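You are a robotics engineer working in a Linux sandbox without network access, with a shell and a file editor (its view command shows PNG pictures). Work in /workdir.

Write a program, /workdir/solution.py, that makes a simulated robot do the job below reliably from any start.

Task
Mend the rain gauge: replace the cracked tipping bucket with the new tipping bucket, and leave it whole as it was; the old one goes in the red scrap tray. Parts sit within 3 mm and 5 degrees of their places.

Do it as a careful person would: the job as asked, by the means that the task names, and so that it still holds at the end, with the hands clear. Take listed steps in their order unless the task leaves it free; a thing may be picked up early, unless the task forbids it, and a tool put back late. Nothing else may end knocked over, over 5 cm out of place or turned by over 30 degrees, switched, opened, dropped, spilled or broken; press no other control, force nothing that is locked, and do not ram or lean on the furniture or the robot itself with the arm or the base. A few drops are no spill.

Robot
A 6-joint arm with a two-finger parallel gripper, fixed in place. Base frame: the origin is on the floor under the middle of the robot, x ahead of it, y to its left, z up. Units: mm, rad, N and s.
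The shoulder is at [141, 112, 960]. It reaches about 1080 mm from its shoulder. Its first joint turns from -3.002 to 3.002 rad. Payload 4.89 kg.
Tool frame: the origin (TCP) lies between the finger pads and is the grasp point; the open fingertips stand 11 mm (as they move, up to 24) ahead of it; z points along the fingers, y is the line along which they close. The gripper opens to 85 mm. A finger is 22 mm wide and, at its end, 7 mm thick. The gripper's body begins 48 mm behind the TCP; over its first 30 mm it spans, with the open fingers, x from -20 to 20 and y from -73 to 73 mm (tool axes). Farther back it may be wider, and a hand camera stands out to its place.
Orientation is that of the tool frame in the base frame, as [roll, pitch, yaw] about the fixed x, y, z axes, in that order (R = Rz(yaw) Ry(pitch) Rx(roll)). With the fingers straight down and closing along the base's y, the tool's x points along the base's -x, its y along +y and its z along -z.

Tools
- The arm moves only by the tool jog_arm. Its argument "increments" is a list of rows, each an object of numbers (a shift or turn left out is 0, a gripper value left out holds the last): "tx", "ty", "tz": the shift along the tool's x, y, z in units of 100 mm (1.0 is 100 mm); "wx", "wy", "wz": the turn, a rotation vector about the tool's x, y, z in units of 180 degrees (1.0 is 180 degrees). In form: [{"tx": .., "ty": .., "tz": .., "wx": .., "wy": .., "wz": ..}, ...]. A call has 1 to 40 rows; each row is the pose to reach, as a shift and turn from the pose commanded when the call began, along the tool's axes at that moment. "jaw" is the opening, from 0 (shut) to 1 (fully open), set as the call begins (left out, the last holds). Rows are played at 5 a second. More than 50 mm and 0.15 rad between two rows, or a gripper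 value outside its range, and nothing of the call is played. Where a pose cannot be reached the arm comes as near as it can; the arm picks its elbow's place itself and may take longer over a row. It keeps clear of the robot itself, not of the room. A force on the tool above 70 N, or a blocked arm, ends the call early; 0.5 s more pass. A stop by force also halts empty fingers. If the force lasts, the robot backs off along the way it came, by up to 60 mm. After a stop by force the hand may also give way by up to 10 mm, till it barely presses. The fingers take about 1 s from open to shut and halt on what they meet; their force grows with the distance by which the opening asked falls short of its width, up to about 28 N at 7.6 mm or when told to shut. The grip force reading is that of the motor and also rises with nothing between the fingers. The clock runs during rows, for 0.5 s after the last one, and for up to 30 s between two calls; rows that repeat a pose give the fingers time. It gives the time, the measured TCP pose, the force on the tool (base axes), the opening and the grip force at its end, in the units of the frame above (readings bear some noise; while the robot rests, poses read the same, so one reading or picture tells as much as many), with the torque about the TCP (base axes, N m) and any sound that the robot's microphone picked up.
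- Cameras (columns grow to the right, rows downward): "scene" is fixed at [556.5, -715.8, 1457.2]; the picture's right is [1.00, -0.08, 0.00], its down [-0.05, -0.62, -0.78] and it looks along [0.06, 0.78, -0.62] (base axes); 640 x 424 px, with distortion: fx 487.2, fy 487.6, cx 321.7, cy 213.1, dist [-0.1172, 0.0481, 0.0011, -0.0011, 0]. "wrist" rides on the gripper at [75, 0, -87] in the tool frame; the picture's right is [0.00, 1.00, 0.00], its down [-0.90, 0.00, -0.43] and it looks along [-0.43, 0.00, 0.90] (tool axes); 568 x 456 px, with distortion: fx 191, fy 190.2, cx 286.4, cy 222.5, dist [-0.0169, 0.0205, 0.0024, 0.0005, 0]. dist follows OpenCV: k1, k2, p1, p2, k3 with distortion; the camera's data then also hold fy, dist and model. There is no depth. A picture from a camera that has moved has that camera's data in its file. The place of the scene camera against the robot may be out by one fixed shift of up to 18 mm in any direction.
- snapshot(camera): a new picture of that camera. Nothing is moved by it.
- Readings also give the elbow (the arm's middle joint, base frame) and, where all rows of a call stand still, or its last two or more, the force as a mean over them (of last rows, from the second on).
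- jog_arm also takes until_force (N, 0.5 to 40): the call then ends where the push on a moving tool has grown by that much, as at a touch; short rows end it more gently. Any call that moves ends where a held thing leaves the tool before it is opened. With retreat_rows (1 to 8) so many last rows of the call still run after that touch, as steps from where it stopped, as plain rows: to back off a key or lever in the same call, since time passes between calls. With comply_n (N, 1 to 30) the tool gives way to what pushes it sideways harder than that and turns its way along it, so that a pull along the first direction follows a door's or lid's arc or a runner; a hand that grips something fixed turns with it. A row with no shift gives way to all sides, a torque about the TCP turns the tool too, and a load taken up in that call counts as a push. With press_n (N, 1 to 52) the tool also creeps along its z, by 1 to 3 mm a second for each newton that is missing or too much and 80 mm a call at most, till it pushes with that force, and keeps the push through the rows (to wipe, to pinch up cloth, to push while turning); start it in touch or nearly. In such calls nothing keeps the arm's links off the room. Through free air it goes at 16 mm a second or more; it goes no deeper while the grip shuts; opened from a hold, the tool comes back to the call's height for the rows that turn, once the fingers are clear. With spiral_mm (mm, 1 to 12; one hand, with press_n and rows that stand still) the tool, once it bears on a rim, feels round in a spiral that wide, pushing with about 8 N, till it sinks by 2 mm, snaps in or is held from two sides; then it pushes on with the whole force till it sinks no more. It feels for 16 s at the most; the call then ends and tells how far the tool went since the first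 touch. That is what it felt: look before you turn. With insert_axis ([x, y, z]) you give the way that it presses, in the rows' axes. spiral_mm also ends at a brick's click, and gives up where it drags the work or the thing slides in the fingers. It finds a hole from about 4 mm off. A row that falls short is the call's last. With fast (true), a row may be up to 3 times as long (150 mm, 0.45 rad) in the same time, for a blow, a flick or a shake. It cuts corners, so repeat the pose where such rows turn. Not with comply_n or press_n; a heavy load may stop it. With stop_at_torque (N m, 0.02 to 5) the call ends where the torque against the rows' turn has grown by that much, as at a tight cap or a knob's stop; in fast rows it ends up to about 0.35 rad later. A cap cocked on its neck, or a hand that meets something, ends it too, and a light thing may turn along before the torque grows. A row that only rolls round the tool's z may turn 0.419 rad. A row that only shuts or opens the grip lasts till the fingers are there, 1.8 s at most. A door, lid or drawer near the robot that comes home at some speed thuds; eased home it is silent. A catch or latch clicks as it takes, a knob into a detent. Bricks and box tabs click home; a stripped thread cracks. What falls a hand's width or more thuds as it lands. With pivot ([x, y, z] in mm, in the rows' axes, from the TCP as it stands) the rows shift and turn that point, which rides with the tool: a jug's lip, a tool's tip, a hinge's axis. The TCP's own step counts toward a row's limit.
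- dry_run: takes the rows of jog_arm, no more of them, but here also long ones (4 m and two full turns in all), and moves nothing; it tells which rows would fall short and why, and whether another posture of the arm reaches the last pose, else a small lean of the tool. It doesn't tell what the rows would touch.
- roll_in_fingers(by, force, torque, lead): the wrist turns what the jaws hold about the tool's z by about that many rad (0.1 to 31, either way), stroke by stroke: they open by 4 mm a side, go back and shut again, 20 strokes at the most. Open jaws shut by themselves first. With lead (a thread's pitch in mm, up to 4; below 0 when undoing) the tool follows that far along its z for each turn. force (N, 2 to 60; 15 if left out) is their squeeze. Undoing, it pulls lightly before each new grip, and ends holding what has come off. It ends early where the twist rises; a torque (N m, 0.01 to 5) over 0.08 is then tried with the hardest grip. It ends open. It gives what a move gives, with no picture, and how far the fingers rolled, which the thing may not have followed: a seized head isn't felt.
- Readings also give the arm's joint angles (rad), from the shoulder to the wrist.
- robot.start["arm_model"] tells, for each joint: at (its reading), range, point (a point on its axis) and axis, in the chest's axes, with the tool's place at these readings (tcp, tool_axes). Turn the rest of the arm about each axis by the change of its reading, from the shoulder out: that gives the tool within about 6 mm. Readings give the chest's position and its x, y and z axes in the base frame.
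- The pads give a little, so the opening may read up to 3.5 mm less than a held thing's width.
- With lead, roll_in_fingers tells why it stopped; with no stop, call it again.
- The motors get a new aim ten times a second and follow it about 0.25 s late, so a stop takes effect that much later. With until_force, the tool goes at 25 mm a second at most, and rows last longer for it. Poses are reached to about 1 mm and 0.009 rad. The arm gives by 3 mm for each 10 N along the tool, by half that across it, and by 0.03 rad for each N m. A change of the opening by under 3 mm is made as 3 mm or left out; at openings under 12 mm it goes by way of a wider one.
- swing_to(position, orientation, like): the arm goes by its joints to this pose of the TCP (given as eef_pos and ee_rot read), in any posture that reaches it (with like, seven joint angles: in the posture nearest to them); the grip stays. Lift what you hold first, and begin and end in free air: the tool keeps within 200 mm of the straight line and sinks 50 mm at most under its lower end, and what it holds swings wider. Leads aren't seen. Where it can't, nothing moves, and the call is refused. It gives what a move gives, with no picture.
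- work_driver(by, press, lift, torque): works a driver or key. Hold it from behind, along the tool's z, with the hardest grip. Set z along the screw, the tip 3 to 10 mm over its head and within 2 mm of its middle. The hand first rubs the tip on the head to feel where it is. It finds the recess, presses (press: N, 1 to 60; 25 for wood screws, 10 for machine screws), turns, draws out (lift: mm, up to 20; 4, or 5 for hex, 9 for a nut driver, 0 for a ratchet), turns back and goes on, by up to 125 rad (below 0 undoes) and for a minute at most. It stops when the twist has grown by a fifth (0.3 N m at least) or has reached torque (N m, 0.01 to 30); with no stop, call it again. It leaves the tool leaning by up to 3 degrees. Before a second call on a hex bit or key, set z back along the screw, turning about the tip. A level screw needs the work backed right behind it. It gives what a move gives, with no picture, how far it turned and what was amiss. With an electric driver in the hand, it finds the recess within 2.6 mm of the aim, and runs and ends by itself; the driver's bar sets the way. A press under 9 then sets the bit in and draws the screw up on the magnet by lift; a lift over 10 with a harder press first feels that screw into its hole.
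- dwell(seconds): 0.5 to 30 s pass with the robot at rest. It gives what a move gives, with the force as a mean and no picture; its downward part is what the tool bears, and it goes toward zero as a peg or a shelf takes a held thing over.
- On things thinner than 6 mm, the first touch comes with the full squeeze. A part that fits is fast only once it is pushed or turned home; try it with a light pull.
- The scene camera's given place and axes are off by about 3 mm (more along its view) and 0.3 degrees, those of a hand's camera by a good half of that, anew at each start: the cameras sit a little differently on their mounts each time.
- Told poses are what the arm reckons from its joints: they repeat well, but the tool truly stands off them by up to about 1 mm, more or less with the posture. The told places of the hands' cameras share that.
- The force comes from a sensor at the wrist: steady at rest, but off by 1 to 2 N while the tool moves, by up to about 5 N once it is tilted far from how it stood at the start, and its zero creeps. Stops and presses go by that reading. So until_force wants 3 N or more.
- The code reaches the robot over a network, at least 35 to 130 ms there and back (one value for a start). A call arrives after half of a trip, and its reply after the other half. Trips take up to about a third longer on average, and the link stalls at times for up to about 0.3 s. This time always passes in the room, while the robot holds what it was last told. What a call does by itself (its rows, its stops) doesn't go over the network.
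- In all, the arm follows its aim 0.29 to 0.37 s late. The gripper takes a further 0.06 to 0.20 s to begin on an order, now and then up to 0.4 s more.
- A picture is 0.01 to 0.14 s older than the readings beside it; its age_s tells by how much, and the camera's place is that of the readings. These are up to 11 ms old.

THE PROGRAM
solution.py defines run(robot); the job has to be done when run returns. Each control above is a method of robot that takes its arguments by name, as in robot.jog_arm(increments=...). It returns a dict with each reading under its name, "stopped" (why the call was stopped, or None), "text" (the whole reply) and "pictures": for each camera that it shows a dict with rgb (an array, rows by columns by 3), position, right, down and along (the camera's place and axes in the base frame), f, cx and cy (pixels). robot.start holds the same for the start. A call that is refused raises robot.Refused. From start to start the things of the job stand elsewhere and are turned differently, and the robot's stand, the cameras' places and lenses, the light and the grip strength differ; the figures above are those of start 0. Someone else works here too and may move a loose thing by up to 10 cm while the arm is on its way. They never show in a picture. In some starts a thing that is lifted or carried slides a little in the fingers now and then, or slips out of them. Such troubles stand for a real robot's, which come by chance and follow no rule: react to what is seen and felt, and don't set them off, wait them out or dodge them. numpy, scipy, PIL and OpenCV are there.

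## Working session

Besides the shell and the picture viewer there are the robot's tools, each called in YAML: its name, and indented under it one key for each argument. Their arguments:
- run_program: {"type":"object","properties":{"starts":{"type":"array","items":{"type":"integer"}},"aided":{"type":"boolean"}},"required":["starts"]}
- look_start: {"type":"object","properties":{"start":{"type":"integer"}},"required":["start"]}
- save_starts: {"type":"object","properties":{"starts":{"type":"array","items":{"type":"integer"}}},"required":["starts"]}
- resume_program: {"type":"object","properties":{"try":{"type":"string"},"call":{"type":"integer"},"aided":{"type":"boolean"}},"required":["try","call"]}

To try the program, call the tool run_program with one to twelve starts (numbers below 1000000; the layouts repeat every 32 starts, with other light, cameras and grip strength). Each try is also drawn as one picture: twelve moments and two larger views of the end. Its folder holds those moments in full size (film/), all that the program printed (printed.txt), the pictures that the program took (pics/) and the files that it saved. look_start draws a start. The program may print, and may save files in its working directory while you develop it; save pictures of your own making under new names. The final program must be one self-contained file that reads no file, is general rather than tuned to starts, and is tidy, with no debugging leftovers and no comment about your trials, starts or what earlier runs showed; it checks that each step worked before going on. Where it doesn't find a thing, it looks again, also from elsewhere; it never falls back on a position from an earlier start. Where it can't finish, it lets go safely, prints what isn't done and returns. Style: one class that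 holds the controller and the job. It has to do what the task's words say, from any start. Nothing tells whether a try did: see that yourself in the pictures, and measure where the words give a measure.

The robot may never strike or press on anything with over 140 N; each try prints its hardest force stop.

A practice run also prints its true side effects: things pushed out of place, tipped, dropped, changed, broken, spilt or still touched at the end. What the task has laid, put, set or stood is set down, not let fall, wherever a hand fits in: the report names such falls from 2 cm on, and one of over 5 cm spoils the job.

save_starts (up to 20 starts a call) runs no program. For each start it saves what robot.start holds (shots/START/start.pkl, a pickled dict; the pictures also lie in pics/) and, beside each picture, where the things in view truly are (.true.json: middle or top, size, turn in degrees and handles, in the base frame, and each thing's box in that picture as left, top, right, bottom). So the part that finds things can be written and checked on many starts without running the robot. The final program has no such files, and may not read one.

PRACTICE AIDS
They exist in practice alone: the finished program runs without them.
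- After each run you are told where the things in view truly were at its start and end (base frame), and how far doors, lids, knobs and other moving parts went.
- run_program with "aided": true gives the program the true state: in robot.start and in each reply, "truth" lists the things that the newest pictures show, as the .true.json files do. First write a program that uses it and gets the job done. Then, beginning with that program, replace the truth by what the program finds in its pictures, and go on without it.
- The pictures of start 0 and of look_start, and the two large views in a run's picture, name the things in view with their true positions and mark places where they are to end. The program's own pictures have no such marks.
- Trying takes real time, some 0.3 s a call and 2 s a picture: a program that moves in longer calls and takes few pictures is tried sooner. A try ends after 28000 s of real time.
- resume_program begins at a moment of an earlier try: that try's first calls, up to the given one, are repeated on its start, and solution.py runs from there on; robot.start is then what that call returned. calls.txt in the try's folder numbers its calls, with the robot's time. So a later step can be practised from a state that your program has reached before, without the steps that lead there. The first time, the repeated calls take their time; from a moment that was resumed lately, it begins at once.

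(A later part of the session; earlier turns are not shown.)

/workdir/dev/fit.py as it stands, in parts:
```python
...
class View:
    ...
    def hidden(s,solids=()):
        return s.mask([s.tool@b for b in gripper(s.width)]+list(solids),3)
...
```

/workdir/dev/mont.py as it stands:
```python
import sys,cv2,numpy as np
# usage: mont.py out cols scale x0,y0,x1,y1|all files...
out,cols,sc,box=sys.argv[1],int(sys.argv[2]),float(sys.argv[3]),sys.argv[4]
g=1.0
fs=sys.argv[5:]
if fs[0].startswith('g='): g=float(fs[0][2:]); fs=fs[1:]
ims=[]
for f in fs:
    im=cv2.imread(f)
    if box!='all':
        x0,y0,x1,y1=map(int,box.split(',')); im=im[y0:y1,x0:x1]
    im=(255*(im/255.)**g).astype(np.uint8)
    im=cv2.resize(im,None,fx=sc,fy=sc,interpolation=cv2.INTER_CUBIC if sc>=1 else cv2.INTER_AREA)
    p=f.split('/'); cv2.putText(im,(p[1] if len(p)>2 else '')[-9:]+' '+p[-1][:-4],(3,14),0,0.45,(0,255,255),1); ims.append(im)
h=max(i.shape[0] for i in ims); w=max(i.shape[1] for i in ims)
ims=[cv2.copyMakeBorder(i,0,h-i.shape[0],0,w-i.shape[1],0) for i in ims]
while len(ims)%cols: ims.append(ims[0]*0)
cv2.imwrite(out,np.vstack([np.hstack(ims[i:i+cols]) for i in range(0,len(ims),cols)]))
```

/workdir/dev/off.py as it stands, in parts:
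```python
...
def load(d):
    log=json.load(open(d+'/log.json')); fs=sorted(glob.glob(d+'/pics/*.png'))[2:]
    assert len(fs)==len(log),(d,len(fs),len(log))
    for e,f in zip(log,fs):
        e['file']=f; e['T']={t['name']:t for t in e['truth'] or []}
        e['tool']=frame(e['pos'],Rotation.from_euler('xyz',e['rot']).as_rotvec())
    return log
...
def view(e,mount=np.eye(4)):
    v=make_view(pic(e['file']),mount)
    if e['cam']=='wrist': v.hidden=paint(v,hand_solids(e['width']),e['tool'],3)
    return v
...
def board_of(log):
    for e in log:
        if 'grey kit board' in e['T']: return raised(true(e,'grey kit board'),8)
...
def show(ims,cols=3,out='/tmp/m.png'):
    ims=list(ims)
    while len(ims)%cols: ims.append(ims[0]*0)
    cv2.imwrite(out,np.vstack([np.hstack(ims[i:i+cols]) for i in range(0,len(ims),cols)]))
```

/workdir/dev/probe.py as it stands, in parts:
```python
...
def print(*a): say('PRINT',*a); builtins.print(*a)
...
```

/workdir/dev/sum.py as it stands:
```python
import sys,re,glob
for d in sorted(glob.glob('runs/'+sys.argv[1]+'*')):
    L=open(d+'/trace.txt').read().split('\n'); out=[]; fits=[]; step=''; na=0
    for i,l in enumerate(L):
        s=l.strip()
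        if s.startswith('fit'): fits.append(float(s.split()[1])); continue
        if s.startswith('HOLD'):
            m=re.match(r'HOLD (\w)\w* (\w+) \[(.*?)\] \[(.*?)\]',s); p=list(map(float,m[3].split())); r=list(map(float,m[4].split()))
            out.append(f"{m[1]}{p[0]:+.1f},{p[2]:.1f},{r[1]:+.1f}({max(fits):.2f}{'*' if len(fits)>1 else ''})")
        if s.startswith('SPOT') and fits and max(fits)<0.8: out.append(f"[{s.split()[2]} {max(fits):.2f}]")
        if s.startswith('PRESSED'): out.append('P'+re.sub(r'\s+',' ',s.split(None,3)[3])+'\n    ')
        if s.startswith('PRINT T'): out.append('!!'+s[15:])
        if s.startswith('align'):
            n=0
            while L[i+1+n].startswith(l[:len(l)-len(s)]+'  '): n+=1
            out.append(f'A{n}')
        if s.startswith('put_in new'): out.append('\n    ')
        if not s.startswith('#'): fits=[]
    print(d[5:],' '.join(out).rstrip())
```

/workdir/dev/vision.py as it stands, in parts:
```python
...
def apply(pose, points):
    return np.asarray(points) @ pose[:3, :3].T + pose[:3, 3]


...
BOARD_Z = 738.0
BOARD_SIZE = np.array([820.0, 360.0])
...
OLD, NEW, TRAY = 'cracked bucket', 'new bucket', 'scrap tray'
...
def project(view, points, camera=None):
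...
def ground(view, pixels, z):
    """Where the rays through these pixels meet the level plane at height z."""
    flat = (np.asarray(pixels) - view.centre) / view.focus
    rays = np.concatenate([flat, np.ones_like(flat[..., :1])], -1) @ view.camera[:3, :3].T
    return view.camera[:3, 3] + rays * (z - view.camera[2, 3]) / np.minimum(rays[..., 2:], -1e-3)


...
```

View /tmp/m.png

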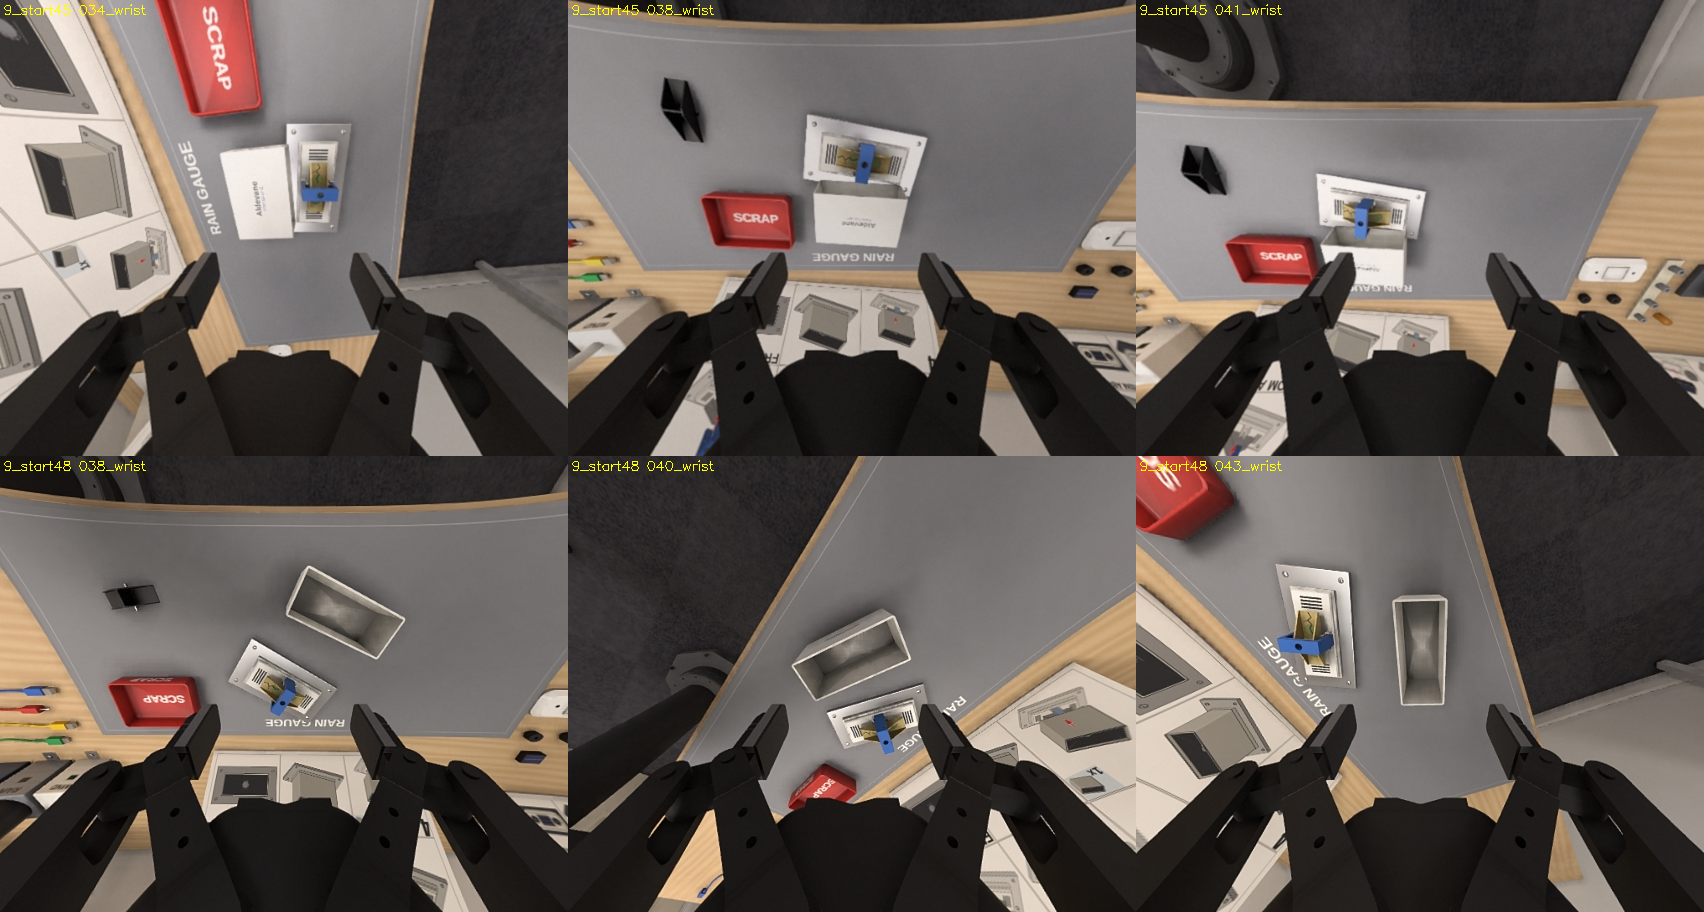

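```bash
cd /workdir
python3 dev/sum.py 017 | cut -c1-420 | head -44
```

```text
017_start32 f+0.1,58.8,+0.2(1.00) p-0.1,32.5,-0.1(0.90) c+0.5,34.9,+0.7(0.91) 
     n-0.2,35.8,+0.2(0.96) n-0.3,35.9,+0.2(0.95) n-0.3,36.0,+0.2(0.88) A1 p-0.1,32.6,+0.0(0.97) p-0.1,32.5,+0.1(0.93) p-0.1,32.4,-0.2(0.89) A1 PTrue gap -0.2 [-3.6 -0.6 10.8]
     f-0.5,58.4,-0.0(1.00) f-0.5,58.4,-0.0(1.00) f-0.5,58.5,-0.0(1.00) A1 PTrue gap -0.5 [-4.3 0.6 25.5]
     !!gauge is mended.
017_start33 f-0.1,58.5,-0.1(1.00) p+0.5,32.3,-0.1(0.90) c+0.7,35.1,+0.8(0.93) 
     [bucket 0.77] n-0.5,35.5,-0.4(0.99) n-0.6,35.5,-0.3(0.94) n-0.6,35.5,-0.2(0.99) A3 p+0.0,32.4,+0.0(0.99) p-0.1,32.5,+0.1(0.94) p-0.1,32.5,+0.0(0.93) A2 PTrue gap -0.2 [-2.5 3.5 16.1]
     f+0.5,58.7,+0.2(1.00) f+0.4,58.7,+0.2(1.00) f+0.3,58.6,+0.1(1.00) A3 PTrue gap -0.8 [-2.4 1.5 17.4]
     !!gauge is mended.
017_start34 f-0.2,58.6,+0.1(1.00) p+0.6,31.2,+0.3(0.89) c-0.1,35.6,+1.3(0.93) 
     [bucket 0.70] n+0.1,35.5,+0.0(0.79*) n-0.2,35.6,+0.3(0.95) n-0.3,35.9,+0.2(0.93) A4 p+0.7,32.2,+0.0(0.90) p+0.4,32.2,-0.5(0.93) p+0.4,32.2,-0.8(0.94) A1 PTrue gap 0.2 [-0.1 -1.3 4.7]
     f-0.1,58.8,+0.1(1.00) f-0.3,58.7,-0.0(1.00) f-0.4,58.6,-0.1(1.00) A1 PTrue gap -0.7 [-0.5 -0.1 14.7]
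     !!gauge is mended.
017_start35 f-0.3,58.7,-0.0(1.00) p+0.3,32.3,+0.1(0.90) c+0.1,34.9,+0.7(0.97) 
     [bucket 0.78] n-0.5,36.0,-0.0(1.00) n-0.4,35.9,+0.0(1.00) n-0.3,35.7,+0.2(0.96) A5 p-0.2,32.2,-0.3(0.95) p-0.3,32.3,-0.3(0.92) p-0.2,32.1,-0.4(0.93) A3 PTrue gap 0.3 [1.2 0. 7.6]
     f+0.1,57.7,-0.1(1.00) f-0.1,57.7,-0.2(1.00) f-0.2,57.6,-0.2(1.00) A1 PTrue gap -0.4 [-1. -3.3 23.6]
     !!gauge is mended.
017_start36 f-0.4,58.6,+0.3(1.00) p-0.4,31.9,-0.3(0.90) c+0.4,34.6,+0.8(0.93) 
     [bucket 0.69] n+0.6,35.5,+0.1(0.81*) n+0.4,35.7,+0.0(1.00) n+0.4,35.8,+0.2(0.97) A1 p+0.2,32.4,-0.2(0.93) p+0.0,32.6,-0.1(0.93) p-0.1,32.7,-0.5(0.94) A3 PTrue gap -0.5 [-1.4 1.5 10. ]
     f-0.5,58.5,-0.1(1.00) f-0.7,58.4,-0.2(1.00) f-0.8,58.4,-0.3(1.00) A1 PTrue gap -1.1 [-1.3 0.9 23.7]
     !!gauge is mended.
017_start37 f+0.2,59.1,-0.1(1.00) p-0.0,32.8,-0.1(0.92) c+0.3,35.2,+0.7(0.97) 
     n+0.3,35.4,+0.4(0.99) n+0.1,35.6,+0.3(0.99) n+0.2,35.6,+0.3(0.99) A1 p-0.1,32.3,-0.5(0.95) p-0.5,32.5,-0.7(0.94) p-0.6,32.6,-0.7(0.94) A5 PTrue gap -0.0 [-1.5 0.8 14.5]
     f-0.7,58.0,-0.3(1.00) f-0.7,58.0,-0.3(1.00) f-0.7,58.0,-0.3(1.00) A1 PTrue gap -0.4 [-1.6 -2.9 15.4]
     !!gauge is mended.
017_start38 f+0.1,58.7,+0.1(1.00) p-0.1,32.5,-0.0(0.90) c+0.1,35.2,+1.1(0.96) 
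     n+0.6,34.9,+0.8(0.99) n+0.8,34.6,+1.0(0.99) n+0.9,34.5,+0.9(1.00) A1 p+0.1,31.9,-0.2(0.94) p-0.0,32.1,-0.0(0.91) p-0.1,32.1,-0.3(0.94) A1 PTrue gap 0.1 [-0.8 0.8 8.6]
     f+0.5,57.9,+0.2(1.00) f+0.5,57.8,+0.1(1.00) f+0.5,57.8,+0.1(1.00) A2 PTrue gap -0.3 [-2.3 2.1 19.1]
     !!gauge is mended.
017_start39 f-0.1,58.7,+0.1(1.00) p+0.2,31.5,-0.4(0.92) !!the pivot clip slipped out of the fingers. [clip 0.00] [clip 0.00] [clip 0.12] [clip 0.10] [clip 0.38] [clip 0.12] [clip 0.00] [clip 0.41] [clip 0.08] [clip 0.00] !!the pivot clip is nowhere to be seen. [clip 0.01] [clip 0.03] [clip 0.13] [clip 0.06] [clip 0.38] [clip 0.12] [clip 0.00] [clip 0.39] [clip 0.08] [clip 0.00] !!the pivot clip is nowhere to be seen.
017_start40 f-0.4,59.1,+0.3(1.00) p+0.3,32.3,-0.1(0.90) c+0.4,34.8,+1.3(0.97) 
     n+0.1,36.0,+0.4(0.95) n+0.1,36.0,+0.5(0.97) n+0.1,36.1,+0.6(0.93) A1 p-0.1,32.5,-0.1(0.94) p-0.3,32.8,+0.1(0.93) p-0.5,32.9,-0.3(0.93) A1 PTrue gap -0.2 [-1.6 1.2 10.2]
     f-0.3,59.2,+0.6(1.00) f-0.5,59.0,+0.4(1.00) f-0.7,59.0,+0.3(1.00) A5 PTrue gap -0.4 [-0.6 -0.9 13.2]
     !!gauge is mended.
017_start41 f+0.1,58.5,-0.1(1.00) p-0.4,32.4,+0.2(0.92) c+0.4,34.8,+0.9(0.96) 
     n-0.0,35.9,-0.1(0.84*) n+0.0,35.8,+0.0(1.00) n+0.1,35.7,+0.2(0.93) A5 p+0.0,32.0,-0.2(0.97) p-0.2,32.1,-0.6(0.92) p-0.0,32.1,-0.1(0.93) A1 PTrue gap -0.0 [-1.6 -0.3 10. ]
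     f-0.2,58.4,-0.3(1.00) f-0.2,58.4,-0.3(1.00) f-0.2,58.4,-0.3(1.00) A3 PTrue gap -0.4 [-3.4 -3.5 18.2]
     !!gauge is mended.
017_start42 !!the views of the gauge disagree. f-0.1,59.2,+0.1(1.00) p+0.3,33.2,+0.0(0.83*) c+0.6,35.4,+0.9(0.93) 
     [bucket 0.73] [bucket 0.60] n-0.1,35.7,-0.1(0.60*) n-0.7,35.1,+0.4(0.99) n-0.9,35.7,+0.1(0.96) A2 p-0.7,31.8,+0.0(0.98) p-1.1,31.8,-0.9(0.94) p-1.0,31.7,-1.0(0.93) A3 PTrue gap 0.4 [-3.3 -0.4 10.8]
     f-0.6,58.4,+0.4(1.00) f-0.7,58.4,+0.3(1.00) f-0.7,58.4,+0.3(1.00) A1 PTrue gap -1.1 [-0.9 0.6 15.2]
     !!gauge is mended.
017_start43 f-0.3,59.2,-0.1(1.00) p-0.2,32.6,-0.1(0.91) c+0.5,35.3,+1.0(0.88) 
     [bucket 0.74] n+0.3,35.8,+0.1(0.79*) n-0.2,36.2,-0.1(1.00) n-0.4,36.7,-0.0(0.93) A2 p+0.3,32.7,+0.4(0.95) p+0.3,33.1,+1.3(0.95) p-0.2,33.0,-0.3(0.92) A1 PFalse gap 11.6 [-1.9 0.1 14.4]
     p-0.4,32.9,-0.7(0.98) p-0.4,32.9,-0.9(0.92) A1 PTrue gap -0.0 [-0.5 1.9 11. ]
```

```bash
cd /workdir && cat > /tmp/t1.py <<'E'
from off import *
ims=[]
for s,i in ((45,7),(45,8),(48,8),(48,10),(46,0),(49,0)):
    d=f'runs/019_start{s}'; log=load(d)
    board=board_of(log); e=log[i]; v=view(e)
    c=np.array(e['T']['funnel cover']['centre']); p=project(v,c).astype(int)
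    pixels = np.stack(np.meshgrid(*map(np.arange, v.hidden.shape[::-1])), -1)
    bare=((abs(apply(inv(board), ground(v, pixels, BOARD_Z))[..., :2]) - BOARD_SIZE / 2).max(2)<-20)&~v.hidden
    rgb=cv2.GaussianBlur(v.rgb,(0,0),0.7)*128/np.median(v.rgb[bare],axis=0)
    w=np.s_[p[1]-70:p[1]+70,p[0]-70:p[0]+70]
    f=lambda a:cv2.resize(np.uint8(np.clip(a,0,255)),(280,280))
    g=lambda a:f(np.dstack([a]*3))
    ims.append(np.vstack([f(v.rgb[w][...,::-1]),g(rgb.mean(2)[w]),g(128+(rgb[...,0]-rgb[...,2])[w]*8)]))
show(ims,6)
E
PYTHONPATH=$PYTHONPATH:dev python3 /tmp/t1.py
```

```text
(no output)
```

View /tmp/m.png

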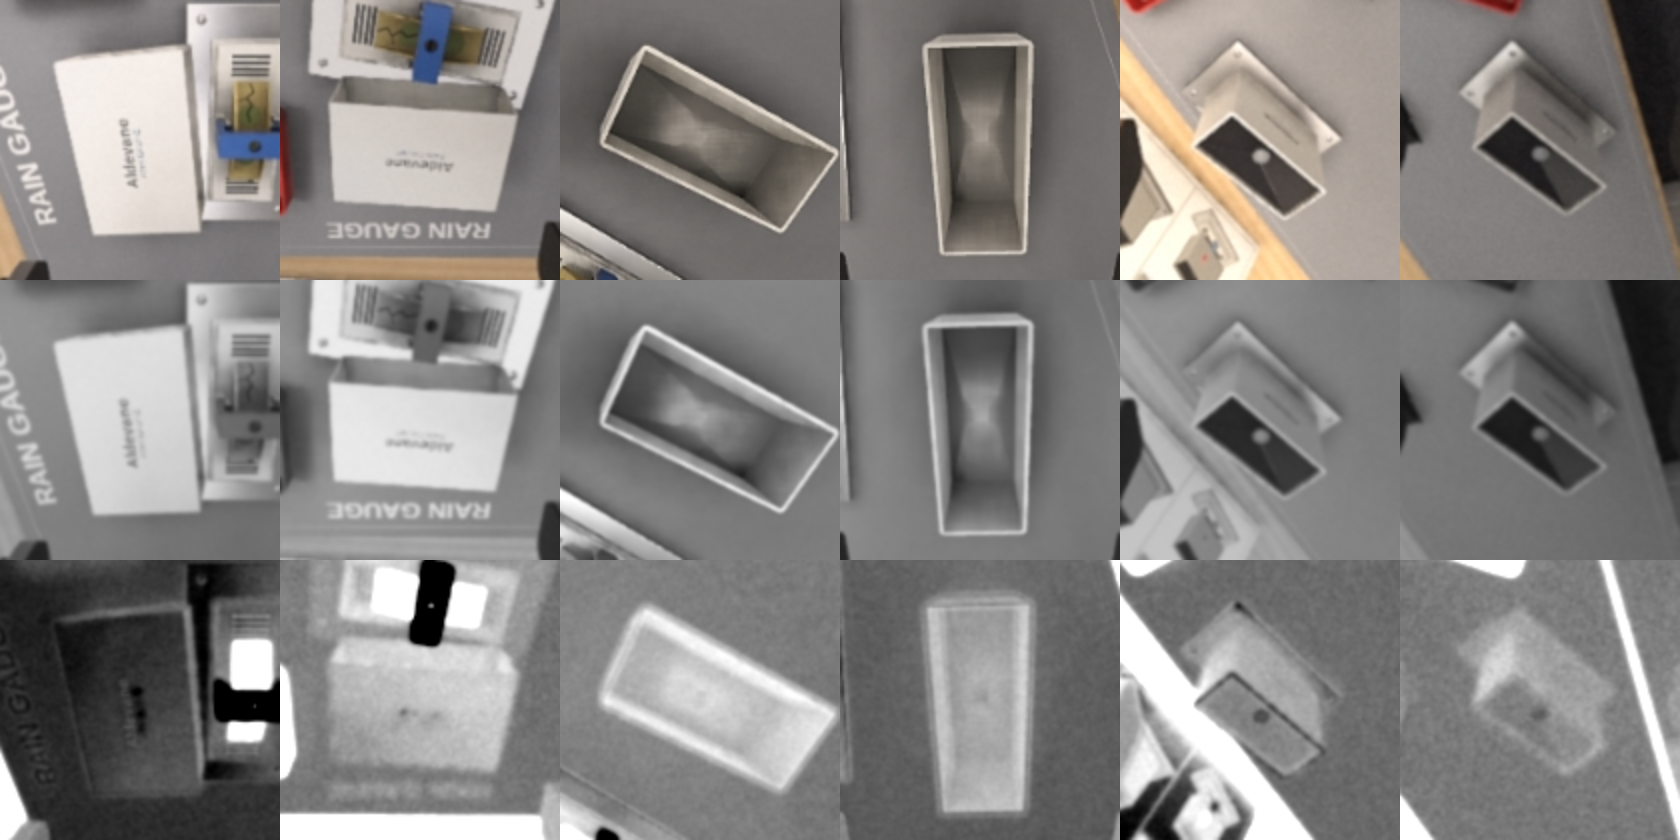

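```bash
cd /workdir && python3 - <<'E'
import json
L=json.load(open('/workdir/runs/019_start55/log.json'))
print(len(L))
for t in L[-1]['truth']+L[-4]['truth']: print(t['name'],t['centre'],t['yaw'],t['tilt'])
E
grep -E 'SPOT (scrap|new)|MOUNT' runs/019_start55/trace.txt; python3 dev/mont.py /tmp/m.png 3 1.0 all $(ls runs/019_start55/pics/*.png | tail -4) runs/019_start55/film/0[89]*
```

```text
28
rain gauge base [704.0, -494.0, 757.0] 153.0 0
new tipping bucket [522.0, -344.0, 749.0] 138.0 0
pivot clip [653.0, -329.0, 759.0] 108.0 0
funnel cover [819.0, -373.0, 778.0] 153.0 0
cracked tipping bucket [434.0, -468.0, 753.0] 175.0 107
  MOUNT [-1.33  1.2  -0.11] [ 1.43 -0.76  1.73] <704.2,-494.5,754.4 y152.8 t0.0> TRUE [705.0, -494.0, 794.0] z[754.0, 834.0] y153.0 t0 board <728.6,-448.4,738.0 y0.0 t0.0>
  SPOT scrap tray <464.7,-542.1,738.0 y0.0 t0.0> TRUE [465.0, -538.0, 753.0] z[738.0, 768.0] y180.0 t0
  SPOT new bucket <521.0,-344.9,738.0 y138.4 t0.0> TRUE [522.0, -344.0, 749.0] z[738.0, 761.0] y138.0 t0
    SPOT scrap tray <446.4,-538.6,738.0 y0.0 t0.0> TRUE [465.0, -538.0, 753.0] z[738.0, 768.0] y180.0 t0
    SPOT scrap tray None TRUE [465.0, -538.0, 753.0] z[738.0, 768.0] y180.0 t0Traceback (most recent call last):
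  File "<stdin>", line 4, in <module>
KeyError: 'centre'
```

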